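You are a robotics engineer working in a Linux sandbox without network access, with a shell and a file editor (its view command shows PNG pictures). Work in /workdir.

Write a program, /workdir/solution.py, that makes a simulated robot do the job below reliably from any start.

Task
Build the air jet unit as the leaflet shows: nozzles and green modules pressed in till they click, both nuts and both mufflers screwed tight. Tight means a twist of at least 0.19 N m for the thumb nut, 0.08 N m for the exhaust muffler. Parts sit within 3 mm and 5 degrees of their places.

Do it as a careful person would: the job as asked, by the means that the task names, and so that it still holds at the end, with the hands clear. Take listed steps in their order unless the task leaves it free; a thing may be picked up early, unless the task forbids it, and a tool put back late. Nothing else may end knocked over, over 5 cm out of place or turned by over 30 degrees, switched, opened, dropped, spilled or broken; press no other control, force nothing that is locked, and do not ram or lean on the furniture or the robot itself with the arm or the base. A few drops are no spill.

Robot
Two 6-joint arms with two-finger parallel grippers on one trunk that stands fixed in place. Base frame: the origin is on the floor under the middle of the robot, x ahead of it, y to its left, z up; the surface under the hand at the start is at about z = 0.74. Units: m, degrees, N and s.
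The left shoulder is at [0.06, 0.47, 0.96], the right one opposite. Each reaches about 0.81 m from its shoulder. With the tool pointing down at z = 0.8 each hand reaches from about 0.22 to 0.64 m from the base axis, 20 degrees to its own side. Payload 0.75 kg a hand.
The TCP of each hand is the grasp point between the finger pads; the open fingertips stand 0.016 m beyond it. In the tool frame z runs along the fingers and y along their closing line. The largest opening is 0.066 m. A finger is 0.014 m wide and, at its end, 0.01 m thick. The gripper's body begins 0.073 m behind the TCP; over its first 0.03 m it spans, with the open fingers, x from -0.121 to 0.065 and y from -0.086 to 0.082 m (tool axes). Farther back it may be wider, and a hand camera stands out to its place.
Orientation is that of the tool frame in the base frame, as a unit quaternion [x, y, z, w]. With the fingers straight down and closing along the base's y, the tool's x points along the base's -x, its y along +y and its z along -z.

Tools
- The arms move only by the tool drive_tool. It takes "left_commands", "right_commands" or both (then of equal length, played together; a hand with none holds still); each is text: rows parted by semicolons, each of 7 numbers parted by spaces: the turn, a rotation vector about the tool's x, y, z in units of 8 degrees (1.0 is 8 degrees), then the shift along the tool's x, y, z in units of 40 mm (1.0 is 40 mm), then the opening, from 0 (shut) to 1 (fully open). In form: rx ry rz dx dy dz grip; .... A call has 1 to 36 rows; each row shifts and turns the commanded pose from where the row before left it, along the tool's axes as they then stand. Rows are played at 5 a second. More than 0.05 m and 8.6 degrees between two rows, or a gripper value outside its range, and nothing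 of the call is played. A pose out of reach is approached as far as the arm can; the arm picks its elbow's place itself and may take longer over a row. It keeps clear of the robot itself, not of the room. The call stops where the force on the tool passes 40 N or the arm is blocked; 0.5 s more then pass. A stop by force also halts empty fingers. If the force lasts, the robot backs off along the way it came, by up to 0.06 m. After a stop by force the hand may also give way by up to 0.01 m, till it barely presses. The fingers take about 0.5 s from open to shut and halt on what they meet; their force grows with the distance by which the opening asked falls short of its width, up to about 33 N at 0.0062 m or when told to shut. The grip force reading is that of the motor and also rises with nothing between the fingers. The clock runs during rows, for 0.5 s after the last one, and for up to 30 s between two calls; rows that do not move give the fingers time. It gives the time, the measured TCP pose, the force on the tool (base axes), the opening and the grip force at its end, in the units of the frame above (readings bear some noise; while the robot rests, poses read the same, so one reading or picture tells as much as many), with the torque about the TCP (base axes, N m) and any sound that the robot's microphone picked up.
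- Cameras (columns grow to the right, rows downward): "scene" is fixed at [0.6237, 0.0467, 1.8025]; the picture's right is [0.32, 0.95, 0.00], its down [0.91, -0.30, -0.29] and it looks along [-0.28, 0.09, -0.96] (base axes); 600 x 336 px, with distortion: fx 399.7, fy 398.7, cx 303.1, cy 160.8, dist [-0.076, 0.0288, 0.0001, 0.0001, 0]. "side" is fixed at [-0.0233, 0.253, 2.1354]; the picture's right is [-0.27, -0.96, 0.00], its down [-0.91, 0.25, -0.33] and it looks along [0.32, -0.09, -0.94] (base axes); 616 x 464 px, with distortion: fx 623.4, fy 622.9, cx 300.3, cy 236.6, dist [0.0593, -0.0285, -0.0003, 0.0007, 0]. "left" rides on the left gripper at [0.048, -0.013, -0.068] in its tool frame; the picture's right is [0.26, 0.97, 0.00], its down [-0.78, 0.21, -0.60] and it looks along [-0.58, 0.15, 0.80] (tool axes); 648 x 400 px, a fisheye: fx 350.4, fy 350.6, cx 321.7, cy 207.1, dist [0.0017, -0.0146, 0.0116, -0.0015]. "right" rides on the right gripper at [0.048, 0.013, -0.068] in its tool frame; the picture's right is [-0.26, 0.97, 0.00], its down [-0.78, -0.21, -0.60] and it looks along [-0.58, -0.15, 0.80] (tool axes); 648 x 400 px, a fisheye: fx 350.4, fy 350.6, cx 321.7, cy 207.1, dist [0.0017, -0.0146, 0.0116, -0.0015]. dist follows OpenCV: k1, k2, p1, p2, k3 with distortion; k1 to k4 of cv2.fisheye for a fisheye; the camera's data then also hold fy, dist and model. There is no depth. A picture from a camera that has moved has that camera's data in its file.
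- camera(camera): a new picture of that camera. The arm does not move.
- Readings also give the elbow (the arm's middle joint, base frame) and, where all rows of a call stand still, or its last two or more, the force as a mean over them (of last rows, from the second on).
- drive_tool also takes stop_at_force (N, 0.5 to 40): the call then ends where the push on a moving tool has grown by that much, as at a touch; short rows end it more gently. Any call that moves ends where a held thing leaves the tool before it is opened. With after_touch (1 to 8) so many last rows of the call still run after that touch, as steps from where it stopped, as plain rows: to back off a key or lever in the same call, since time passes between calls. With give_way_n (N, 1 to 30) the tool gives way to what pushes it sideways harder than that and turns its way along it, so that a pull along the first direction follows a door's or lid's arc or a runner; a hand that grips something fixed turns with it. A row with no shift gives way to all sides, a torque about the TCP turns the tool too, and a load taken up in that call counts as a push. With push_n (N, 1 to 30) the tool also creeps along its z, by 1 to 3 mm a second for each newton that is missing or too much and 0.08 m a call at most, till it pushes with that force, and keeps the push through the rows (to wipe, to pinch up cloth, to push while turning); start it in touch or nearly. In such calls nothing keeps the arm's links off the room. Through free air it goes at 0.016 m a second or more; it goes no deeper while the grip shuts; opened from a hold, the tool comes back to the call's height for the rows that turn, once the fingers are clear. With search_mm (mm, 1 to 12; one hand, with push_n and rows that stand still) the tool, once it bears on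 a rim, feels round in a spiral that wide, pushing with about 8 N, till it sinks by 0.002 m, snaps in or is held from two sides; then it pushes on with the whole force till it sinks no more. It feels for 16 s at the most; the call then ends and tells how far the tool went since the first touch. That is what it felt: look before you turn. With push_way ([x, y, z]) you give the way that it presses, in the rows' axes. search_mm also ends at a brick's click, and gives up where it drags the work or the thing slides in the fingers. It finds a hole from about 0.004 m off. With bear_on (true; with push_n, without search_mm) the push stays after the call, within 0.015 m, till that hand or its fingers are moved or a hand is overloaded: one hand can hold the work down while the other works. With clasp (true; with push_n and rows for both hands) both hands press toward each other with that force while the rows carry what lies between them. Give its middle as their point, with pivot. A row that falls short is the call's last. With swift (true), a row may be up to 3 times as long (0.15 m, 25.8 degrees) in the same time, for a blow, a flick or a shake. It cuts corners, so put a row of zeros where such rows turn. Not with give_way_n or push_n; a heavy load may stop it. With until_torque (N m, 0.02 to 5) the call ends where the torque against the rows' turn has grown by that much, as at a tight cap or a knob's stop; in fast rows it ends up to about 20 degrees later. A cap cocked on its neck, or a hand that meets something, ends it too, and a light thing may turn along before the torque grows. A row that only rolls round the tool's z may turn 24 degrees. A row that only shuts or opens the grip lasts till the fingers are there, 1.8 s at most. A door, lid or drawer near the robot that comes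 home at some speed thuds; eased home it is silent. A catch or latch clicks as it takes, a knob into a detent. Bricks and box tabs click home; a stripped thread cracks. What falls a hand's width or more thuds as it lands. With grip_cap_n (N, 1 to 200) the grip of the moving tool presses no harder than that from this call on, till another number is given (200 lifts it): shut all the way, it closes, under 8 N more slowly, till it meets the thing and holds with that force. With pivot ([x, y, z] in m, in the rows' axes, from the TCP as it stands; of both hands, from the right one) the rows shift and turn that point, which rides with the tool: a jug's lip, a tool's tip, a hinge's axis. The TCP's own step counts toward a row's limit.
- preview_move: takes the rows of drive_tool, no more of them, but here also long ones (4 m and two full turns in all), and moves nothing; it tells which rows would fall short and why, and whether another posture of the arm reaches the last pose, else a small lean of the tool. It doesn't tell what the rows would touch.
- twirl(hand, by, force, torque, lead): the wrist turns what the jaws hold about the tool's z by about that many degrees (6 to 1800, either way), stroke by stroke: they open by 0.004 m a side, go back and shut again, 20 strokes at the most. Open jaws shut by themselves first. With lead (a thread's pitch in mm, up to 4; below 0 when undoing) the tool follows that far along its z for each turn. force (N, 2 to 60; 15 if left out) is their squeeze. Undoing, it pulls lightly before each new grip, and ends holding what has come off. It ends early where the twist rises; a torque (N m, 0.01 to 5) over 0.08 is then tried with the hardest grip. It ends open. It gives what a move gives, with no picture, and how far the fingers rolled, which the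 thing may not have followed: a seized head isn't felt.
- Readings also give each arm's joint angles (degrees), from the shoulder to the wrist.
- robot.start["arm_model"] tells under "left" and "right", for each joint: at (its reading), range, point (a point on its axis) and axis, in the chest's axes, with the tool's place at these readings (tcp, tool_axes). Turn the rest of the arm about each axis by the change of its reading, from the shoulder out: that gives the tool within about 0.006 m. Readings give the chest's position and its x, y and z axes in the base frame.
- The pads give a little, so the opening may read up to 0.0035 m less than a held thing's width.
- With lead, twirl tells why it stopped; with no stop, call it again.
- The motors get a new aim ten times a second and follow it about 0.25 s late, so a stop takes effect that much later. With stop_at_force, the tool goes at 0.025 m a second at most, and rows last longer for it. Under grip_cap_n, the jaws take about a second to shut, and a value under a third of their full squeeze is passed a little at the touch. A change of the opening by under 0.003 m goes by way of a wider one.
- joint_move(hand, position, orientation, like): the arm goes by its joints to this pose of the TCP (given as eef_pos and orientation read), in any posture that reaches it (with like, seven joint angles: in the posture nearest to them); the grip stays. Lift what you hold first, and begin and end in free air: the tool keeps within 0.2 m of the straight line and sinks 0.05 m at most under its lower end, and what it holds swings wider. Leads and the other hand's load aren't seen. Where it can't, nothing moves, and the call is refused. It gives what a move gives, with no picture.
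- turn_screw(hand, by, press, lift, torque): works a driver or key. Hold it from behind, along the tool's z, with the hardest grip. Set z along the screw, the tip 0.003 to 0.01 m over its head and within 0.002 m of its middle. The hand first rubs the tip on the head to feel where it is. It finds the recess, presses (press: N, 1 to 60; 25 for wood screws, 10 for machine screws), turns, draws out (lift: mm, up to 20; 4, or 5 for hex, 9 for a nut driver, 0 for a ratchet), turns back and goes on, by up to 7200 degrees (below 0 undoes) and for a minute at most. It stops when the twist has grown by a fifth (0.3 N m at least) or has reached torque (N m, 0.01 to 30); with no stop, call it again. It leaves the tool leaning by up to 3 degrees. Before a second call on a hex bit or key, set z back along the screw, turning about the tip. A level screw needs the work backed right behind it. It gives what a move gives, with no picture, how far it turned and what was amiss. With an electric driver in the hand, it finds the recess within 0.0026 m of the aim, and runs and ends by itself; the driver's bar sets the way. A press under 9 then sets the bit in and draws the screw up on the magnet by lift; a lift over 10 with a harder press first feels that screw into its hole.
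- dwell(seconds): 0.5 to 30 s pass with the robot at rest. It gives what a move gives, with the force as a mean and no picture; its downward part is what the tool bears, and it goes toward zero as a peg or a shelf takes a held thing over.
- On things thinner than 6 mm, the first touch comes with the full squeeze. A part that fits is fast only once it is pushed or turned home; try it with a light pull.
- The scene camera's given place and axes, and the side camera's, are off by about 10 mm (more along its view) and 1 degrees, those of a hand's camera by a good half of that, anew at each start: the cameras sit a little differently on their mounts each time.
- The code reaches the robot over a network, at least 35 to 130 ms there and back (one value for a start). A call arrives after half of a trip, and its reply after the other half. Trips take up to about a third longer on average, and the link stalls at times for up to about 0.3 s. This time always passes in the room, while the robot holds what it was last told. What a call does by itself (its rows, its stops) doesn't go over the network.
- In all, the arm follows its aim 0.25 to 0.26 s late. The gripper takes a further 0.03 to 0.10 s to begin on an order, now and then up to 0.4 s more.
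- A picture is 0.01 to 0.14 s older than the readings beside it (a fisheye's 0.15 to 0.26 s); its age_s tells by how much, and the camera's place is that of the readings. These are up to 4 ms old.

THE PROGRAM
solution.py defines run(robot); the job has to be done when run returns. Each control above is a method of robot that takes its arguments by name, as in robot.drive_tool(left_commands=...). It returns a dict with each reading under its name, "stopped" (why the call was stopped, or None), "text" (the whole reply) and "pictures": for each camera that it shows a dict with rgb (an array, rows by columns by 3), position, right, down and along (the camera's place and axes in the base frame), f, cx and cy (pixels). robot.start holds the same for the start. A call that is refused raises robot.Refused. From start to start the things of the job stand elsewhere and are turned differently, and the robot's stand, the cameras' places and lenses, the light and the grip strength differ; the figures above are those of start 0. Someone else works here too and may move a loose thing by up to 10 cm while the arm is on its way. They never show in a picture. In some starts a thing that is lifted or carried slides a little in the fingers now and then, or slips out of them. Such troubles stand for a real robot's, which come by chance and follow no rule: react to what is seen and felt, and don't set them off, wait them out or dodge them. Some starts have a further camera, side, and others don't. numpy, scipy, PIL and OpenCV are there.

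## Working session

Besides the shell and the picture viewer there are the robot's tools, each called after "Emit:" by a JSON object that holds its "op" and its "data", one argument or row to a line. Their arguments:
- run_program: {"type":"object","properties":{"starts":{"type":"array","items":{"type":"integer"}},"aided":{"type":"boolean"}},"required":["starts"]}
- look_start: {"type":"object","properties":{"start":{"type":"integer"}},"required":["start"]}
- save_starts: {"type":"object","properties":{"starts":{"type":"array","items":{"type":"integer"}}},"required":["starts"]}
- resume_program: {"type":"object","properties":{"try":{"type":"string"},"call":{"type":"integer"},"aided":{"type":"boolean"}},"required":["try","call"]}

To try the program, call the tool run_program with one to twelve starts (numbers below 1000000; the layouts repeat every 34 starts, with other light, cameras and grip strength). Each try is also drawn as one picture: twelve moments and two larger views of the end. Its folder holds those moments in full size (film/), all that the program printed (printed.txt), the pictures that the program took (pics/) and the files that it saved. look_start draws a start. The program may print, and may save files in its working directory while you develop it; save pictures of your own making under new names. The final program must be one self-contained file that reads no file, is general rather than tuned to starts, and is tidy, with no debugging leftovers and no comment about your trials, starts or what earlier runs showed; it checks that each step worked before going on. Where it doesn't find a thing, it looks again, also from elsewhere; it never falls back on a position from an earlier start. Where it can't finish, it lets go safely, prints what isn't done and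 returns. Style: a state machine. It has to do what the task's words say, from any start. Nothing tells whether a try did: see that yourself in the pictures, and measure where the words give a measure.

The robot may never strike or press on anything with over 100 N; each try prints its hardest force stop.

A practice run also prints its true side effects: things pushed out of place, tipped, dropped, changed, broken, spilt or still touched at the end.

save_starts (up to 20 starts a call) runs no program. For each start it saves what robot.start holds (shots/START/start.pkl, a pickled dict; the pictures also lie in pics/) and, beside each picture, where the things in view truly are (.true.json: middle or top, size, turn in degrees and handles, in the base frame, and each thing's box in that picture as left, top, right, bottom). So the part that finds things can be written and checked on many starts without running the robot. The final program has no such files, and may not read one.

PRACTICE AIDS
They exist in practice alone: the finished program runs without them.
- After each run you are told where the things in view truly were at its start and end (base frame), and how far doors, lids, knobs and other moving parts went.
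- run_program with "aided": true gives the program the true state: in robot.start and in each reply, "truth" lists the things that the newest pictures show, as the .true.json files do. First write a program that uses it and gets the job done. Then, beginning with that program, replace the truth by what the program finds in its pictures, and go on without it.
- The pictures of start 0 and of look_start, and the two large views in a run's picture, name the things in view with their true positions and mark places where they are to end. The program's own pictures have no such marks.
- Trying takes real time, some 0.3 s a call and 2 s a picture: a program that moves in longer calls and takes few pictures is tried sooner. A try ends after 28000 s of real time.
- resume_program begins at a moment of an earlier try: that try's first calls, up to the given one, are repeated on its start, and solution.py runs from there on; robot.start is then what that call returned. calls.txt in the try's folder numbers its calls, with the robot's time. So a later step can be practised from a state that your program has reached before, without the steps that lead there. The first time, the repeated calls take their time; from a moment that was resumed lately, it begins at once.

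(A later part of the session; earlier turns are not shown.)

```bash
cd /workdir; wc src/*; cat src/l_job.py
```

```text
      0       0       0 src/__pycache__
     40     280    2154 src/_dev.py
    159     714    5379 src/a_geom.py
    228    1520   12233 src/b_vision.py
     75     497    3232 src/c_kin.py
     56     394    2707 src/d_hand.py
     56     650    3787 src/e_parts.py
     88     416    3335 src/f_world.py
    200    1134   10075 src/g_arm.py
     75     462    3349 src/h_sight.py
      5      58     325 src/head.txt
    136     896    7197 src/i_find.py
     91     584    4358 src/i_lost.py
    279    2170   15639 src/j_plan.py
    276    1698   14576 src/k_bench.py
    616    3481   30809 src/l_job.py
   2380   14954  119155 total
from k_bench import *


# ------------------------------------------------------------------ the job

Task = namedtuple("Task", "action kind seat part", defaults=[None])
MOST_SETBACKS, MOST_STEPS, MOST_CLEARINGS = 10, 150, 4
SQUEEZE = {NUT.name: 200, MUFFLER.name: 24}


def leaflet():
    """The leaflet's steps. The nuts go down loosely, then tight by turns, so that the bar stays level."""
    tasks = []
    for kind in (NOZZLE, VALVE, BAR, NUT, MODULE, MUFFLER):
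        seats = [seat for other, seat in UNIT_SEATS if other is kind]
        tasks += [Task("fit", kind, seat) for seat in seats]
        if kind is NUT:
            tasks += [Task("run down", kind, seat) for seat in seats[:1]]
            tasks += [Task("tighten", kind, seat) for seat in seats[::-1] + seats[1:]]
        elif kind is MUFFLER:
            tasks += [Task("tighten", kind, seat) for seat in seats[::-1]]
    return tasks


def clearing(part):
    """The task of setting a part aside, at a place from which it is easily fitted."""
    return Task("clear", part.kind, [seat for kind, seat in UNIT_SEATS if kind is part.kind][-1], part)


def holes_of(off):
    """Where, in mm, the holes of a bar lie that is so far off its seat."""
    return apply(off, [(x * MM, 0, 0) for x in STUDS]) / MM


class Job:
    """The state machine: each state does one step, checks it, and returns the next state."""

    def __init__(self, robot):
        self.robot, self.bench, self.tasks = robot, Bench(robot), leaflet()
        self.unit = Thing(self.bench.belief, MANIFOLD, [])
        self.tray = Thing(self.bench.belief, TRAY, [Part(kind, at) for kind, at in TRAY_SEATS])
        self.ready, self.why, self.setbacks, self.steps = False, "it makes no headway", 0, 0
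        self.arm, self.cleared, self.origin = self.bench.arms[0], [], flat(0.45, 0.1, TABLE)
        self.thing = self.part = self.grasp = self.twin = self.place = self.hauling = None
        self.lost, self.fell, self.planned = None, None, np.eye(4)

    def run(self):
        state = self.survey
        while state:
            self.steps += 1
            if self.setbacks > MOST_SETBACKS or self.steps > MOST_STEPS:
                state = self.give_up
            log("STATE", state.__name__, "call", self.robot.n, "t", self.robot.t, *([self.task.action, self.task.kind.name] if self.tasks else []))  # DEV
            try:
                state = state()
            except Exception as why:
                if not isinstance(why, Setback): import traceback; say(traceback.format_exc()[-700:])  # DEV
                say("SETBACK call", self.robot.n, state.__name__, why)  # DEV
                self.why, self.setbacks = str(why), self.setbacks + 1
                if isinstance(why, Hindered):
                    self.arm.failed_at.append(self.planned)
                state = None if state == self.give_up else self.recover

    @property
    def task(self):
        return self.tasks[0]

    def task_done(self):
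        self.tasks.pop(0)
        self.setbacks = self.steps = 0
        for arm in self.bench.arms:
            arm.failed_at.clear()
        return self.choose

    def route(self, task, toppled=False, but=None, later=False):
        """The ways into a task's seat: as things stand, or later, when the kinds before it are fitted."""
        kind, at = task.kind, self.unit.at()
        before = itertools.takewhile(lambda pair: later and pair[0] is not kind, UNIT_SEATS)
        room = self.bench.room(but, [Body(other.solids, at @ seat) for other, seat in before])
        ledges = [at @ ledge for ledge in UNIT_LEDGES] if kind.name not in (VALVE.name, BAR.name) else []
        return Route(self.bench.arms, room, kind, at @ task.seat, self.bench.stands() + ledges, toppled)

    def spare_parts(self, kind):
        return [(thing, part) for thing in self.bench.things for part in thing.parts if part.kind is kind and not part.seated]

    def seated_part(self, seat):
        return next(part for part in self.unit.parts if part.seated and norm((part.at - seat)[:2, 3]) < 4 * MM
                    and part.kind is self.task.kind)

    def height(self):
        """How far, in mm, the held part is above the place that it is brought to."""
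        return (self.arm.load_at() - self.unit.at() @ self.place)[2, 3] / MM

    def holding_at(self, height, aside=STILL):
        """The tool's pose that holds the part so many mm above the place that it is brought to, or a step aside."""
        return raised(self.unit.at() @ self.place @ nudge(aside), height) @ inv(self.arm.load.at)

    def look_at_unit(self):
        """Sees the manifold and what the hand holds in one picture."""
        picture = self.bench.look(self.arm, self.unit)
        if picture is None:
            self.lost = self.unit
            raise Setback("the manifold is not where it was")
        if self.arm.load:
            observe_load(self.arm, picture, self.bench.bodies())
        return picture

    # -- getting to know the bench

    def survey(self):
        self.bench.things.clear()
        self.bench.look_down()
        for thing in (self.unit, self.tray):
            if not self.bench.find(thing):
                self.setbacks += 2
                raise Setback("the %s was not found" % thing.kind.name)
        return self.calibrate

    def calibrate(self):
        if not self.bench.calibrate():
            raise Setback("the pictures of the manifold and the tray disagree")
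        self.bench.register_overview()
        self.ready = True
        return self.take_stock

    def take_stock(self):
        for task in self.tasks:
            if task.action == "fit" and not any(task.kind is kind for kind, _ in TRAY_SEATS):
                self.bench.find(Thing(self.bench.belief, task.kind))
        dump(self)  # DEV
        return self.look_ahead

    def look_ahead(self):
        """Has those parts fetched first that would be hard to get at once the unit has grown."""
        for thing in self.bench.things:
            if thing.single:
                task = clearing(thing.parts[0])
                later, now = (self.route(task, but=task.part, later=later).pick(thing.at())[0] for later in (True, False))
                log("   ahead", thing.kind.name, thing.at()[:2, 3] / MM, later, now)  # DEV
                if later > now + 3:
                    self.tasks.insert(0, task)
        return self.choose

    def search(self):
        """Looks for a thing that has been moved, or for one more part of the kind that is due."""
        thing, last = (self.lost, self.lost.at()) if self.lost else (Thing(self.bench.belief, self.task.kind), None)
        self.lost = None
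        if self.bench.find(thing, last):
            return self.carry if self.arm.load else self.retrieve if self.fell is not None else self.choose
        if not thing.single:
            raise Setback("the %s was not found" % thing.kind.name)
        self.fell = self.origin if last is None else last
        return self.retrieve

    def retrieve(self):
        """Looks for a part that has fallen or toppled."""
        last, self.fell = self.fell, None
        if not self.bench.find_fallen(self.task.kind, last, self.origin):
            self.setbacks += 2
            raise Setback("the %s was not found" % self.task.kind.name)
        return self.choose

    def mislaid(self, why):
        """Gives up the place of the chosen part, so that it is searched for."""
        self.fell = self.origin = self.thing.at() @ self.part.at
        self.bench.forget(self.thing, self.part)
        return Hindered(why % self.part.kind.name)

    # -- taking a part

    def choose(self):
        if not self.tasks:
            return self.inspect
        if self.task.action in ("run down", "tighten"):
            return self.screw
        spares = self.spare_parts(self.task.kind)
        if self.task.action == "clear":
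            spares = [pair for pair in spares if pair[1] is self.task.part]
        if not spares:
            return self.task_done() if self.task.action == "clear" else self.search
        plans, shoulder = [], self.bench.arms[0].shoulder
        for thing, part in sorted(spares, key=lambda pair: (pair[0] is not self.unit, upright(pair[1].at),
                                                            norm((pair[0].at() @ pair[1].at)[:3, 3] - shoulder))):
            route = self.route(self.task, not upright(part.at), but=part)
            plans.append((*route.pick(thing.at() @ part.at), thing, part, route))
            if plans[-1][0] < (8 if thing is self.unit or not upright(part.at) else 4):
                break
        price, self.arm, self.grasp, self.twin, self.thing, self.part, route = min(plans, key=lambda plan: plan[0])
        log("   pick", price, self.arm.name, "tilt", tilt_of(self.grasp.at) / DEG, "across", self.grasp.across, self.gripping()[:3, 3] / MM)  # DEV
        if price > 3 and self.thing.single and self.setbacks < 6:
            ways = rakes if self.task.kind is BAR else tugs
            hauls = [haul for arm in self.bench.arms for haul in ways(arm, route, self.thing.at() @ self.part.at)]
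            self.hauling = min(hauls, key=lambda haul: haul.price, default=None)
            if self.hauling and self.hauling.price < price:
                return self.haul
        return self.approach if price < np.inf else self.make_room

    def make_room(self):
        """Has the nearest neighbour of a part that no hand can take set aside first."""
        if self.task.action == "clear":
            self.tasks.pop(0)
            return self.choose
        frame, solid = inv(self.thing.at() @ self.part.at), max(self.part.kind.solids, key=lambda solid: solid.radius)
        others = [(solid.distance(apply(frame @ thing.at() @ part.at, middle_of(part.kind))[None])[0], part)
                  for thing in self.bench.things for part in thing.parts
                  if not part.seated and part is not self.part and part not in self.cleared]
        distance, part = min(others, key=lambda pair: pair[0], default=(np.inf, None))
        if distance > (0.11 if self.thing.single else 0.055) or len(self.cleared) >= MOST_CLEARINGS:
            self.setbacks += 2
            raise Setback("no hand can take a " + self.task.kind.name)
        self.cleared.append(part)
        self.tasks.insert(0, clearing(part))
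        return self.choose

    def haul(self):
        """Drags a far part nearer over the table: the bar with shut fingers from behind, any other part in a pinch."""
        _, arm, opening, start, end, leaves = self.hauling
        log("   haul", self.hauling.price, arm.name, opening, "tilt", tilt_of(start) / DEG, start[:3, 3] / MM, end[:3, 3] / MM)  # DEV
        self.arm, self.planned, lay = arm, start, self.thing.at()
        arm.set_opening(opening)
        self.bench.travel(arm, raised(start if opening else end, 40))
        if self.bench.look(arm, self.thing) is None or norm((self.thing.at() - lay)[:2, 3]) > 8 * MM:
            raise self.mislaid("the %s is not where it was")
        start, end = (shifted(T, (self.thing.at() - lay)[:3, 3]) for T in (start, end))
        arm.move(raised(start, 40), raised(start, 40), raised(start, 8), stride=0.012, stop_at_force=18)
        arm.settle(start, (0, 0, TIP_Z * MM), within=(1.5, 1.5, 5), tries=4)
        arm.shut_on(0, grip_cap_n=15)
        arm.go(raised(end, 2 if opening else 0), stride=0.005, stop_at_force=15, free=False)
        arm.set_opening(opening)
        arm.drive([STILL] * 2, grip_cap_n=200)
        aside = STILL[:3] if opening else unit((start - end)[:3, 3]) * 0.01
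        arm.move(raised(shifted(arm.tool(), aside), 10), raised(arm.tool(), 40), stride=0.012)
        self.bench.forget(self.thing, self.part)
        self.fell, self.origin, self.setbacks = leaves, leaves, self.setbacks + 1
        return self.retrieve

    def gripping(self):
        return self.thing.at() @ self.part.at @ self.twin @ self.grasp.at

    def approach(self):
        arm, self.planned = self.arm, self.gripping()
        arm.set_opening(self.grasp.across + PICK_PLAY)
        self.bench.travel(arm, raised(self.planned, 35))
        picture, standing = self.bench.look(arm, self.thing), upright(self.part.at)
        if picture is None:
            if self.thing.single and not standing:
                raise self.mislaid("the %s is not where it was")
            self.lost = self.thing
            raise Setback("the %s is not where it was" % self.thing.kind.name)
        if not self.thing.single:
            spread = spread_of((0.7, 0.7, 0.2), (0.5, 0.5, 2)) if standing else spread_of((2, 2, 0.3), (0.5, 0.5, 4))
            seen = observe_part(arm, picture, self.part.kind, [self.thing.at() @ self.part.at], self.bench.bodies(but=self.part), spread)
            if seen is not None:
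                self.part.at = inv(self.thing.at()) @ seen
            elif not standing:
                raise self.mislaid("the %s is not where it was")
        moved = step_of(inv(self.planned) @ self.gripping())
        return self.choose if norm(moved[:3]) > 6 * MM or norm(moved[3:]) > 6 * DEG else self.grip

    def grip(self):
        arm, part, target = self.arm, self.part, self.gripping()
        if norm(arm.miss(target)[:2]) > 2.5 * MM:
            arm.move(raised(target, 30))
        arm.move(raised(target, 1), stride=0.012, stop_at_force=18)
        arm.settle(target, within=(1.2, 1.3, 1.5))
        self.bench.overview_fresh = False
        if not arm.shut_on(self.grasp.across):
            raise self.mislaid("the fingers did not get the %s")
        self.origin = self.thing.at() @ part.at
        at = inv(arm.tool()) @ self.origin @ self.twin
        at = shifted(at, [0, apply(inv(self.grasp.at) - at, middle_of(part.kind))[1], 0])
        arm.load = Load(part.kind, at, at)
        self.bench.forget(self.thing, part)
        arm.snapped, self.place = False, self.task.seat
        if self.in_mouth():
            self.place = min((self.place @ twin for twin in twins_of(part.kind)), key=lambda at: abs(yaw_of(inv(self.unit.at() @ at) @ arm.load_at())))
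            return self.sink_bar if part.kind is BAR else self.sink
        return self.lift

    def lift(self):
        arm, start = self.arm, self.arm.tool()
        arm.move(raised(start, 4), raised(start, 8), raised(start, 12), raised(start, 16), raised(start, 45), rest=2)
< truncated lines 301-332 >
        arm.move(raised(arm.tool(), 40), stride=0.012, rest=2)

    def set_down(self):
        arm, kind = self.arm, self.task.kind
        self.bench.travel(arm, self.holding_at(20))
        if upright(self.place) and self.place[2, 3] > 0.01:
            self.look_at_unit()
        else:
            observe_load(arm, arm.shoot(), self.bench.bodies())
        arm.move(self.holding_at(5), stride=0.005, stop_at_force=18)
        arm.settle(self.holding_at(4), arm.load.at[:3, 3], within=(2, 1.5, 3), tries=4)
        self.lower(-2)
        place, held = self.unit.at() @ self.place, arm.load_at()
        if self.height() > 3.5:
            self.bench.avoided.append(Body([rod(0, 0, 0, 30, 50, None)], flat(*place[:2, 3], TABLE)))
            raise Setback("something is in the way of the " + kind.name)
        self.let_go()
        self.thing = self.bench.adopt(kind, flat(*held[:2, 3], place[2, 3], yaw_of(held @ inv(place))) @ pose(turn=place[:3, :3]))
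        self.part = self.thing.parts[-1]
        if self.thing.single and self.bench.look(arm, self.thing) is None:
            raise self.mislaid("the %s did not stay where it was put")
        return self.choose

    def align(self):
        arm, rim = self.arm, self.task.kind.rim
        self.bench.travel(arm, self.holding_at(rim + 12))
        self.look_at_unit()
        arm.move(self.holding_at(rim + 3), stride=0.005)
        within = (0.6 if self.task.kind.fastening in ("pins", "studs") else 0.9, 1.8, 0.2 if self.task.kind is BAR else 1.0)
        for _ in range(3):
            arm.settle(self.holding_at(rim + 2.5), arm.load.at[:3, 3], within)
            arm.drive([STILL])
            self.look_at_unit()
            miss = arm.miss(self.holding_at(rim + 2.5), arm.load.at[:3, 3])
            log("   aligned", miss / np.repeat([MM, DEG], 3))  # DEV
            if norm(miss[:2]) < (within[0] + 0.4) * MM and abs(miss[5]) < 1.5 * within[2] * DEG:
                break
        arm.snapped = False
        return self.sink_bar if self.task.kind is BAR else self.sink

    def press(self, force, search=None):
        """Pushes the held part straight down, feeling for the mouth within so many mm."""
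        way = [float(v) for v in -self.arm.tool()[2, :3]]
        self.arm.drive([STILL] * (3 if search else 10), push_n=force, push_way=way, **({"search_mm": search} if search else {}))
        log("   pressed", force, self.height())  # DEV

    def off_place(self):
        """The held part's pose, counted from the place that it is brought to."""
        return inv(self.unit.at() @ self.place) @ self.arm.load_at()

    def in_mouth(self):
        """Whether the held part has entered its seat."""
        off = inv(self.unit.at() @ self.task.seat) @ self.arm.load_at()
        if self.task.kind is BAR:
            return abs(off[0, 3]) < 8 * MM and (np.abs(holes_of(off)[:, 1:]) < (4, 17.5)).all()
        return upright(off) and norm(off[:2, 3]) < 4 * MM and off[2, 3] / MM < self.task.kind.entry + 3

    def glance(self):
        """Corrects the places of the manifold and of the held part, if a picture shows them."""
        picture = self.bench.look(self.arm, self.unit)
        if picture:
            observe_load(self.arm, picture, self.bench.bodies())
        log("   sunk", step_of(self.off_place()) / np.repeat([MM, DEG], 3))  # DEV

    def check_entry(self):
        self.glance()
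        if not self.in_mouth():
            raise Setback("the %s did not go into its seat" % self.task.kind.name)

    def sink(self):
        kind = self.task.kind
        self.lower(kind.entry - 2)
        if kind.fastening == "click":
            return self.click
        for search in (3, 4):
            if self.height() > kind.entry + 0.4 * min(kind.rim - kind.entry, 6):
                self.press(7, search)
                self.lower(kind.entry - 2)
        self.check_entry()
        return self.start_thread if kind.fastening == "thread" else self.release

    def rub(self, *offsets, depth=3):
        """Slides the held bar, under a light push, through these offsets (mm) along and across its place."""
        start, frame = self.holding_at(self.height() - depth), (self.unit.at() @ self.place)[:3, :2]
        self.arm.go(*(shifted(start, frame @ offset * MM) for offset in offsets), stride=0.0008, free=False)
        log("   rubbed", self.height(), self.arm.force)  # DEV

    def sink_bar(self):
        """Gets the bar onto both studs. Where it comes to lie on them, it is lifted and aimed against its miss."""
        arm, aside = self.arm, np.zeros(6)
        for attempt in range(6):
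            self.lower(12.5)
            self.glance()
            if self.in_mouth():
                return self.bed_bar
            miss = step_of(self.off_place()) * [1, 1, 0, 0, 0, 1]
            aside = aside / 2 - 0.25 * miss
            arm.relax()
            arm.go(self.holding_at(BAR.rim + 3.5, miss), stride=0.0025, free=False)
            if abs(miss[1]) > 8 * MM or lean_of(arm.tool() @ inv(self.grasp.at)) > 7 * DEG:
                break
            arm.settle(self.holding_at(BAR.rim + 2.5, aside), arm.load.at[:3, 3], (0.6, 1.8, 0.2))
            if attempt in (1, 3):
                self.rub((0, 0), (-3, 0), (3, 0), (0, 0), depth=5)
        raise Setback("the bar did not go onto its studs")

    def bed_bar(self):
        """Gets the bar past the shoulders of the posts, by rubbing it to and fro across them."""
        for attempt in range(6):
            self.lower(-2)
            self.glance()
            if holes_of(self.off_place())[:, 2].max() < 4:
                break
            self.arm.relax()
            ways = [3.5 * np.array([math.sin(angle), math.cos(angle)]) for angle in np.array([0, 90]) * DEG + attempt * 0.6]
            self.rub(ways[0], -ways[0], ways[1], -ways[1], (0, 0))
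        return self.release

    def click(self):
        for force, search in ((20, 3), (28, 3), (30, None)):
            if not self.arm.snapped:
                self.press(force, search)
            if self.arm.snapped:
                break
            self.check_entry()
        return self.release

    def start_thread(self):
        """Gives the part a first turn before it is let go."""
        arm, at = self.arm, self.unit.at() @ self.place
        last = max((last for first, last in arcs(arm, self.bench.room(), at, self.grasp) if first == 0), default=0)
        if last:
            self.turn(min(last, 320), until_torque=0.1)
        return self.release

    def release(self):
        self.let_go()
        return self.review

    def review(self):
        """Looks whether the part is in its seat; if it only stands there, it is the next to be taken."""
        kind, seat = self.task.kind, self.task.seat
        expected = raised(seat, kind.entry if kind.fastening == "thread" else 0)
        seen = self.see_seated(kind, expected)
        for roll in (50, -50):
            if seen is None:
                self.bench.view(self.arm, (self.unit.at() @ seat)[:3, 3], 0.125, roll)
                seen = self.see_seated(kind, expected)
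        snapped = kind.fastening == "click" and self.arm.snapped
        self.fell = self.unit.at() @ seat if seen is None and not snapped else None
        if self.fell is not None:
            raise Setback("the %s is not in its seat" % kind.name)
        part = Part(kind, seen)
        self.unit.parts.append(part)
        if not snapped and not self.in_place(seen, expected, 1.5 if kind.fastening == "click" else 3, 2 if kind is BAR else 5):
            raise Setback("the %s is not down in its seat" % kind.name)
        part.at, part.seated = expected, True
        return self.task_done()

    def see_seated(self, kind, expected, but=None):
        """The pose on the manifold in which a new picture shows a part, or None."""
        picture = self.look_at_unit()
        guesses = [raised(expected, lift) for lift in (0, 5, 10)]
        if kind is BAR:
            guesses += [raised(expected, 4.5) @ pose(turn=about(1, pitch * DEG)) for pitch in (-2.5, 2.5)]
        seen = observe_part(self.arm, picture, kind, [self.unit.at() @ at for at in guesses],
                            self.bench.bodies(but=but), spread_of((1, 1, 2), (2, 2, 1.5)))
        return None if seen is None else inv(self.unit.at()) @ seen

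    @staticmethod
    def in_place(at, seat, above=3, lean=5):
        off = inv(seat) @ at
        return norm(off[:2, 3]) < 3 * MM and off[2, 3] < above * MM and lean_of(off) < lean * DEG

    # -- screwing

    def turn(self, by, **options):
        """Turns the hand clockwise about the seat's axis, by so many degrees; False if it is stopped."""
        arm, tool = self.arm, self.arm.tool()
        if tilt_of(self.grasp.at) < 4 * DEG:
            count = math.ceil(abs(by) / 24)
            options = options if by > 0 else {}
            return arm.drive([np.r_[0, 0, 0, 0, 0, by / count * DEG]] * count, **options)
        axis, count = pose((self.unit.at() @ self.task.seat)[:3, 3]), math.ceil(abs(by) / 6)
        return arm.go(*(axis @ spot(0, 0, 0, -by * (k + 1) / count) @ inv(axis) @ tool for k in range(count)), free=False)

    def stroke(self, length):
        """One clockwise stroke, slow once the twist rises: how far it went and the most twist that it met."""
        arm, kind, upright = self.arm, self.task.kind, tilt_of(self.grasp.at) < 4 * DEG
        done, most, creep = 0, 0.0, 0
        while done < length - 3 and most < kind.twist + 0.17:
            before = yaw_of(arm.tool() @ inv(self.grasp.at))
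            by = min(length - done, 4 if creep else 10 if done == 0 else 360 if upright else 25)
            free = self.turn(by, **({"until_torque": kind.twist / 2} if by > 10 else {}))
            done += by if free else max(1, (before - yaw_of(arm.tool() @ inv(self.grasp.at)) + 0.2) % (2 * math.pi) / DEG - 11)
            most = max(most, arm.twist)
            creep = 8 if not free or arm.twist > 0.15 else max(creep - 1, 0)
            log("     turn", by, done, free, "twist", arm.twist, arm.force)  # DEV
        return done, most

    def screw(self):
        kind, seat, part = self.task.kind, self.task.seat, self.seated_part(self.task.seat)
        arm, self.grasp, first, last = plan_strokes(self.bench.arms, self.bench.room(but=part), kind, self.unit.at() @ seat)
        log("   strokes", arm.name, tilt_of(self.grasp.at) / DEG, first, last)  # DEV
        self.arm, opening = arm, self.grasp.across + 10

        def start():
            return self.unit.at() @ part.at @ spot(0, 0, 0, -first) @ self.grasp.at

        self.planned = start()
        arm.set_opening(opening)
        self.bench.travel(arm, raised(start(), 30))
        self.look_at_unit()
        arm.move(raised(start(), 1), stride=0.012, stop_at_force=18)
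        self.look_at_unit()
        turns, firm = 0.0, 0
        while True:
            arm.settle(start(), apply(inv(self.grasp.at), (0, 0, (kind.tips + 6) * MM)), within=(1.0, 1.5, 8), tries=4)
            if not arm.shut_on(self.grasp.across, grip_cap_n=SQUEEZE[kind.name]):
                raise Hindered("the fingers did not get the " + kind.name)
            done, most = self.stroke(last - first)
            arm.set_opening(opening)
            arm.drive([STILL] * 2, grip_cap_n=200)
            turns, firm = turns + done / 360, firm + (most > kind.twist + 0.11)
            height = max((part.at - seat)[2, 3] / MM - done / 360, 0)
            part.at = raised(seat, height)
            log("   stroke", done, most, "turns", turns, "height", height)  # DEV
            if most >= kind.twist + 0.17 or firm > 1 or (self.task.action == "run down" and height < 1.6):
                break
            if turns > kind.entry + 6:
                raise Setback("the %s does not get tight" % kind.name)
            self.turn(-done)
        arm.move(raised(arm.tool(), 25), stride=0.012, rest=2)
        seen = self.see_seated(kind, part.at, but=part)
        if self.task.action == "tighten":
            if seen is None or not self.in_place(seen, seat):
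                raise Setback("the %s is not down in its seat" % kind.name)
            part.at = seat
        return self.task_done()

    # -- troubles and the end

    def recover(self):
        """Frees the hand upward, and takes the job up again where it stands."""
        arm, seating = self.arm, False
        if arm.load and arm.width < 4 * MM:
            self.fell, arm.load = arm.load_at(), None
            seating = norm((self.fell - self.unit.at() @ self.task.seat)[:3, 3]) < 0.04
        elif arm.load and self.in_mouth():
            return self.release
        if not arm.load and arm.grip < 0.1:
            arm.set_opening(max(arm.width / MM, self.grasp.across if self.grasp else 0) + 10)
            arm.drive([STILL] * 2, grip_cap_n=200)
        arm.move(shifted(arm.tool(), UP * max(TRANSIT - arm.tool()[2, 3], 0)), stride=0.012, rest=2)
        if not self.ready:
            return self.survey
        if self.lost or arm.load:
            return self.search if self.lost else self.carry
        return self.review if seating else self.choose if self.fell is None else self.retrieve

    def inspect(self):
        """A last look at every seat."""
        self.arm = arm = self.bench.arms[0]
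        arm.set_opening(66)
        unseen = list(self.unit.parts)
        for x, roll in ((-75, 0), (0, 0), (75, 0), (75, 90), (-75, 90), (-75, -90), (75, -90)):
            picture = self.bench.view(arm, apply(self.unit.at(), (x * MM, 0, 0)), 0.15, roll)
            if not observe(arm, picture, self.unit):
                continue
            for part in list(unseen):
                at = self.unit.at() @ part.at
                seen = observe_part(arm, picture, part.kind, [at], self.bench.bodies(but=part), spread_of(1, 1.5))
                if seen is not None and self.in_place(seen, at):
                    unseen.remove(part)
            if not unseen:
                break
        for part in unseen:
            print("Not seen in its seat at the end: a", part.kind.name)
        return self.finish

    def finish(self):
        for arm in self.bench.arms:
            self.bench.park(arm)
        return None

    def give_up(self):
        """Says what is left, puts down what the hand holds, and clears the bench."""
        print("Stopped, since %s. Not done: %s." % (self.why, ", ".join("%s %s" % (t.action, t.kind.name) for t in self.tasks)))
        arm = self.arm
        if arm.load:
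            arm.go(shifted(arm.tool(), UP * (TABLE - arm.load_at()[2, 3])), stride=0.005, stop_at_force=10)
            arm.open_to(self.grasp.across + 10)
        return self.finish() if arm.go(shifted(arm.tool(), UP * 0.06), stride=0.012) else None


def run(robot):
    robot = Spy(robot)  # DEV
    robot.Refused = robot.r.Refused  # DEV
    job = Job(robot)  # DEV
    job.run()  # DEV
    return say("END calls", robot.n, "t", robot.t, "pics", COUNT[0], "left", len(job.tasks))  # DEV
    Job(robot).run()wc: src/__pycache__: Is a directory
```

```bash
cd /workdir; cat src/k_bench.py
```

```text
from j_plan import *


# ------------------------------------------------- moving about and looking

TRANSIT = TABLE + 0.125
SWEEP = [np.array([x, y, TABLE]) for x in (0.33, 0.58) for y in (-0.25, 0.0, 0.25, 0.5)]
# Views that tell an arm's errors: the tool's height (m), roll and pitch (degrees), and the opening (mm).
CALIBRATION = ((0.19, 0, 0, 66), (0.14, 60, 0, 46), (0.14, -60, 0, 26), (0.16, 0, -20, 10), (0.13, 120, 0, 66))


def raised(T, by):
    return shifted(T, UP * by * MM)


class Bench:
    """The things on the table, and the ways of moving among them and of finding them."""

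    def __init__(self, robot):
        self.robot, self.belief = robot, Belief()
        self.arms = [Arm(robot, self.belief, name) for name in SIDES]
        for arm in self.arms:
            arm.relax()
        self.parked, self.things, self.avoided = set(), [], []
        self.known = np.zeros((0, 3))
        self.overview, self.overview_fresh, self.overview_error = None, False, np.eye(4)
        self.table = np.ones(BENCH_SHAPE, np.uint8)
        self.airspace = np.ones(BENCH_SHAPE)

    def bodies(self, but=None):
        """All that is known to stand on the table, but for one thing or one part."""
        return [body for thing in self.things if thing is not but for body in thing.bodies(but=but)]

    def room(self, but=None, more=()):
        return Room([*self.bodies(but), *self.avoided, *more], self.airspace)

    def nearest_arm(self, point):
        return min(self.arms, key=lambda arm: norm((point - arm.shoulder)[:2]))

    def way(self, arm, target):
        """Poses that lead over everything on the table to a target, and keep the hand from what stands around it."""
        start, room = arm.tool(), Room([], self.airspace)
        if norm((target - start)[:2, 3]) < 0.012 and norm(spin_vector(inv(start) @ target)) < 6 * DEG:
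            return [target]
        high = [within_reach(arm.shoulder, shifted(T, UP * max(TRANSIT - T[2, 3], 0))) for T in (start, target)]
        points = np.vstack([BODY_RIM, corners_of([Body(arm.load.kind.solids, arm.load.at)])]) if arm.load else BODY_RIM
        out = room.overhang(np.array([glide(arm.shoulder, *high, k / 12) for k in range(13)]), points)
        detour = []
        if out.max() > max(out[0], out[-1], -0.015) + 0.005:
            inward = [np.array([0.36, 0.2 * arm.side, T[2, 3]]) - T[:3, 3] for T in high]
            detour = [shifted(T, unit(way) * min(norm(way), 0.14)) for T, way in zip(high, inward)]
            log("   detour", out)  # DEV
        return [high[0], high[0], *detour, high[1], high[1], target]

    def park(self, arm):
        """Folds an arm away over the robot's own stand."""
        if arm not in self.parked:
            facing = about(2, -88 * DEG * arm.side)
            arm.move(*self.way(arm, pose(arm.shoulder + facing @ [0.25, 0, -0.04], facing @ TOOL_DOWN)))
            self.parked.add(arm)

    def travel(self, arm, target, roughly=False):
        """Brings a hand to rest at a pose, or roughly as near as it reaches; the other arm makes room first."""
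        for other in self.arms:
            if other is not arm:
                self.park(other)
        self.parked.discard(arm)
        if not arm.go(*self.way(arm, target), rest=1):
            if arm.stopped or not roughly:
                raise Hindered("the %s hand was stopped on its way" % arm.name)
            arm.drive([STILL] * 2)

    def view(self, arm, point, height, roll=0, pitch=0):
        """Takes a picture of a point, from as near above it as the hand can safely get."""
        out, turn = point - arm.shoulder, about(2, roll * DEG) @ TOOL_DOWN @ about(1, pitch * DEG)
        shifts, poses, price = lattice((-0.3, 0.3), (-0.3, 0.3), 0, 0.02), [], []
        for lean in (0, 12, 24):
            ideal = pose(turn=about(1, -lean * DEG)) @ pose(turn[:, 0] * [0.035, 0.035, 0] + UP * height, turn)
            ideal[:3, 3] *= height / ideal[2, 3]
            poses += [shifted(flat(*point[:2], TABLE, math.atan2(out[1], out[0])) @ ideal, shift) for shift in shifts]
            price += [(norm(shift) / 0.06) ** 2 + (lean / 20) ** 2 for shift in shifts]
        price = Room([], self.airspace).price(arm, np.array(poses), 66) + price
        self.travel(arm, poses[price.argmin()], roughly=True)
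        return arm.shoot()

    def look_down(self):
        """Takes the overhead picture, with both arms out of its way."""
        for arm in self.arms:
            self.park(arm)
        self.arms[0].drive([STILL])
        self.overview, self.overview_fresh = Picture(self.robot.camera(camera="scene")["pictures"]["scene"]), True
        self.chart()

    def overview_camera(self):
        return self.overview_error @ self.overview.given

    def register_overview(self):
        """Corrects the overhead camera's pose by the things that the hands have placed."""
        pivot = pose(corners_of(self.bodies()).mean(0))
        fit = match(self.overview, self.overview.given, self.bodies(), (), pivot, spread_of((18, 18, 12), (0.5, 0.5, 1)))
        log("   overview", fit.score, fit.count, fit.step[:3] / MM, fit.step[3:] / DEG)  # DEV
        if good(fit, 0.4):
            self.overview_error = inv(pivot @ nudge(fit.step) @ inv(pivot))
        self.known = corners_of(self.bodies())
        self.chart()

    def chart(self):
        self.table = bare_table(TopView(self.overview, self.overview_camera(), TABLE), self.known)
        self.airspace = airspace_over(self.table)

    def stands(self):
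        """Places on the bare table where a part might be set down."""
        inner = cv2.erode(self.table, disc(0.016))[::10, ::10] > 0
        return [pose(point) for point in bench_points(TABLE)[::10, ::10][inner] if point[0] < 0.62]

    def taken(self, at):
        """Whether a known thing stands at that place."""
        point = at[:3, 3] + UP * 7 * MM
        return any(solid.distance(apply(inv(T), point[None]))[0] < 4 * MM for solids, T in self.bodies() for solid in solids)

    def on_table(self, at):
        outline = convex_patch(bench_points(TABLE)[self.table > 0])
        return cv2.pointPolygonTest(outline, ((at[:2, 3] - BENCH_LOW)[::-1] / CELL * 16).tolist(), True) * CELL / 16 > -0.03

    def confirm(self, thing, guess):
        """Looks closely at where a thing may be; if it is there or near, it is known from then on."""
        arm = self.nearest_arm(guess[:3, 3])
        if not arm.load:
            arm.set_opening(66)
        picture = self.view(arm, guess[:3, 3], 0.15 if thing.single else 0.2)
        near = [at for at in sightings(picture, arm.camera(), arm.shades(), thing, 0.35) if norm((at - guess)[:3, 3]) < 0.16]
        fits = []
        for at in [at for at in [guess, *near] if not self.taken(at)][:5]:
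            thing.put(at, 8, 6)
            fits.append((at, fit_thing(arm, picture, thing, self.bodies())[2]))
        for at, _ in sorted((pair for pair in fits if good(pair[1])), key=lambda pair: -merit(pair[1])):
            thing.put(at, 8, 6)
            if observe(arm, picture, thing, self.bodies()) and not self.taken(thing.at()):
                self.things.append(thing)
                self.known = np.vstack([self.known, corners_of(thing.bodies())])
                self.chart()
                log("found", thing.kind.name, thing.at()[:2, 3] / MM, yaw_of(thing.at()) / DEG)  # DEV
                return True
        return False

    def views(self):
        """Pictures to search in, each with its camera and what shades it: from overhead, then from the hands."""
        if self.overview_fresh:
            yield self.overview, self.overview_camera(), ()
        self.look_down()
        yield self.overview, self.overview_camera(), ()
        for point in SWEEP:
            arm = self.nearest_arm(point)
            yield self.view(arm, point, 0.22), arm.camera(), arm.shades()

    def find(self, thing, last=None):
        """Searches for a thing, first around where it last was, till a hand's camera has seen it closely."""
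        if thing in self.things:
            self.things.remove(thing)
        if last is not None and self.confirm(thing, last):
            thing.hard_to_see = thing.single and norm((thing.at() - last)[:3, 3]) < 4 * MM
            return True
        for view in self.views():
            guesses = [at for at in sightings(*view, thing, 0.45 if thing.single else 0.35) if self.on_table(at) and not self.taken(at)]
            if any(self.confirm(thing, guess) for guess in guesses[:3]):
                return True
        return False

    def grounds(self):
        return [Body(thing.solids, thing.at()) for thing in self.things]

    def adopt(self, kind, at):
        """Enters a part at that pose: with the thing that it rests on, or as a thing of its own."""
        middle = apply(at, middle_of(kind))
        for thing, ground in zip(self.things, self.grounds()):
            if ground_under(middle, [ground]) > TABLE + MM:
                thing.parts.append(Part(kind, inv(thing.at()) @ at))
                return thing
        thing = Thing(self.belief, kind)
        thing.put(at, 1.5, 2)
        thing.parts[0].at = inv(thing.at()) @ at
        self.things.append(thing)
        return thing

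    def forget(self, thing, part):
        thing.parts.remove(part)
        if thing.single:
            self.things.remove(thing)

    def leads(self, kind, view, near):
        """Unexplained patches of a part's paint in a view, the nearest to a point first."""
        picture, camera, shades = view
        known = [Body([solid for solid in solids if solid.paint != "grey"], at) for solids, at in self.bodies()]
        points = [point for point in blobs(picture, camera, [*shades, *known], kind) if self.on_table(pose(point))]
        return sorted(points, key=lambda point: norm((point - near)[:2]))[:6]

    def fallen_at(self, kind, views, points, guesses=()):
        """The pose in which two views show a part in line with one of some points, or None."""
        ways = [at for point in points for at in ways_to_lie(kind, views[0][1][:3, 3], point, self.grounds())]
        return fit_fallen(kind, [*guesses, *ways], [(picture, camera, [*shades, *self.bodies()]) for picture, camera, shades in views])

    def examine(self, kind, point, guesses=()):
        """Looks from two sides for a fallen part about a point: whether it is there, and the views."""
        arm, views = self.nearest_arm(point), []
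        arm.set_opening(66)
        for roll in (0, 70):
            picture = self.view(arm, point, 0.15, roll)
            for thing in self.things:
                if not thing.single and norm((thing.at()[:3, 3] - point)[:2]) < 0.16:
                    thing.loosen(1.5, 1)
                    observe(arm, picture, thing, self.bodies(but=thing))
            views.append((picture, arm.camera(), arm.shades()))
        points = [lead for lead in self.leads(kind, views[0], point) if norm((lead - point)[:2]) < 0.07]
        at = self.fallen_at(kind, views, points[:3], guesses)
        if at is not None:
            at = laid_down(kind, at, self.grounds())
            self.adopt(kind, at)
            log("found fallen", kind.name, at[:3, 3] / MM, lean_of(at) / DEG)  # DEV
        return at is not None, views

    def find_fallen(self, kind, last, origin):
        """Searches for a part that may lie anyhow: where it was last, at the place it came from, then all over."""
        tried = [last[:3, 3] * [1, 1, 0] + UP * TABLE]
        found, views = self.examine(kind, tried[0], [origin])
        for view in () if found else itertools.chain(views, self.views()):
            for point in self.leads(kind, view, tried[0]):
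                new = all(norm((point - other)[:2]) > 0.02 for other in tried)
                if new and (not view[0].fisheye or self.fallen_at(kind, [view, view], [point]) is not None):
                    tried.append(point)
                    if self.examine(kind, point)[0]:
                        return True
        return found

    def calibrate(self):
        """Works out each arm's joint errors and its camera's place, from pictures of the known things."""
        shots, count = [], len(CALIBRATION) + 1
        for arm in self.arms:
            near, far = sorted(self.things, key=lambda thing: norm((thing.at()[:3, 3] - arm.shoulder)[:2]))
            for thing, (height, roll, pitch, opening) in [*((near, view) for view in CALIBRATION), (far, CALIBRATION[0])]:
                arm.set_opening(opening)
                shots.append((arm, thing, self.view(arm, thing.at()[:3, 3], height, roll, pitch), arm.joints, arm.width))
            arm.mount, score = find_mount(nominal_mount(arm.side), [(shot[2], shot[4]) for shot in shots if shot[0] is arm])
            log("mount", arm.name, score, step_of(inv(nominal_mount(arm.side)) @ arm.mount) / np.repeat([MM, DEG], 3))  # DEV
        now, before = [(arm, arm.joints, arm.width) for arm in self.arms], self.belief.mean.copy()
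        for first in (0, 1, 2, 4):
            self.belief.mean = before.copy()
            order = sorted(range(len(shots)), key=lambda k: (k // count, (k - first) % count))
            agreed = [self.reconcile([shots[k] for k in order]) for _ in range(2)][-1]
            if agreed:
                break
        for arm, arm.joints, arm.width in now:
            self.belief.fade(arm.wander, WANDER, 0)
            self.belief.fade(arm.errors, JOINT_ERROR, float(agreed))
        return agreed

    def reconcile(self, shots):
        """Learns the joint errors and the things' places anew from some pictures; False if these disagree."""
        for arm in self.arms:
            self.belief.doubt(arm.errors, JOINT_ERROR)
        for thing in self.things:
            thing.put(thing.at(), 20, 3)
        missed = 0
        for arm, thing, picture, arm.joints, arm.width in shots:
            self.belief.fade(arm.wander, WANDER, 0)
            missed += not observe(arm, picture, thing, self.bodies(but=thing))
        log("offsets", *[arm.offsets() / DEG for arm in self.arms], *[t.at()[:2, 3] / MM for t in self.things], missed)  # DEV
        return missed <= 1

    def look(self, arm, thing):
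        """A picture from where the hand is, to learn from a thing in it; None if that is no longer there."""
        picture = arm.shoot()
        for shift, turn, least in ((0.3, 0.1, 0.3 if thing.hard_to_see else 0.5), (6, 3, 0.55)):
            thing.loosen(shift, turn * (3 if thing.single else 1))
            if observe(arm, picture, thing, self.bodies(but=thing), least):
                return picture
        return None
```

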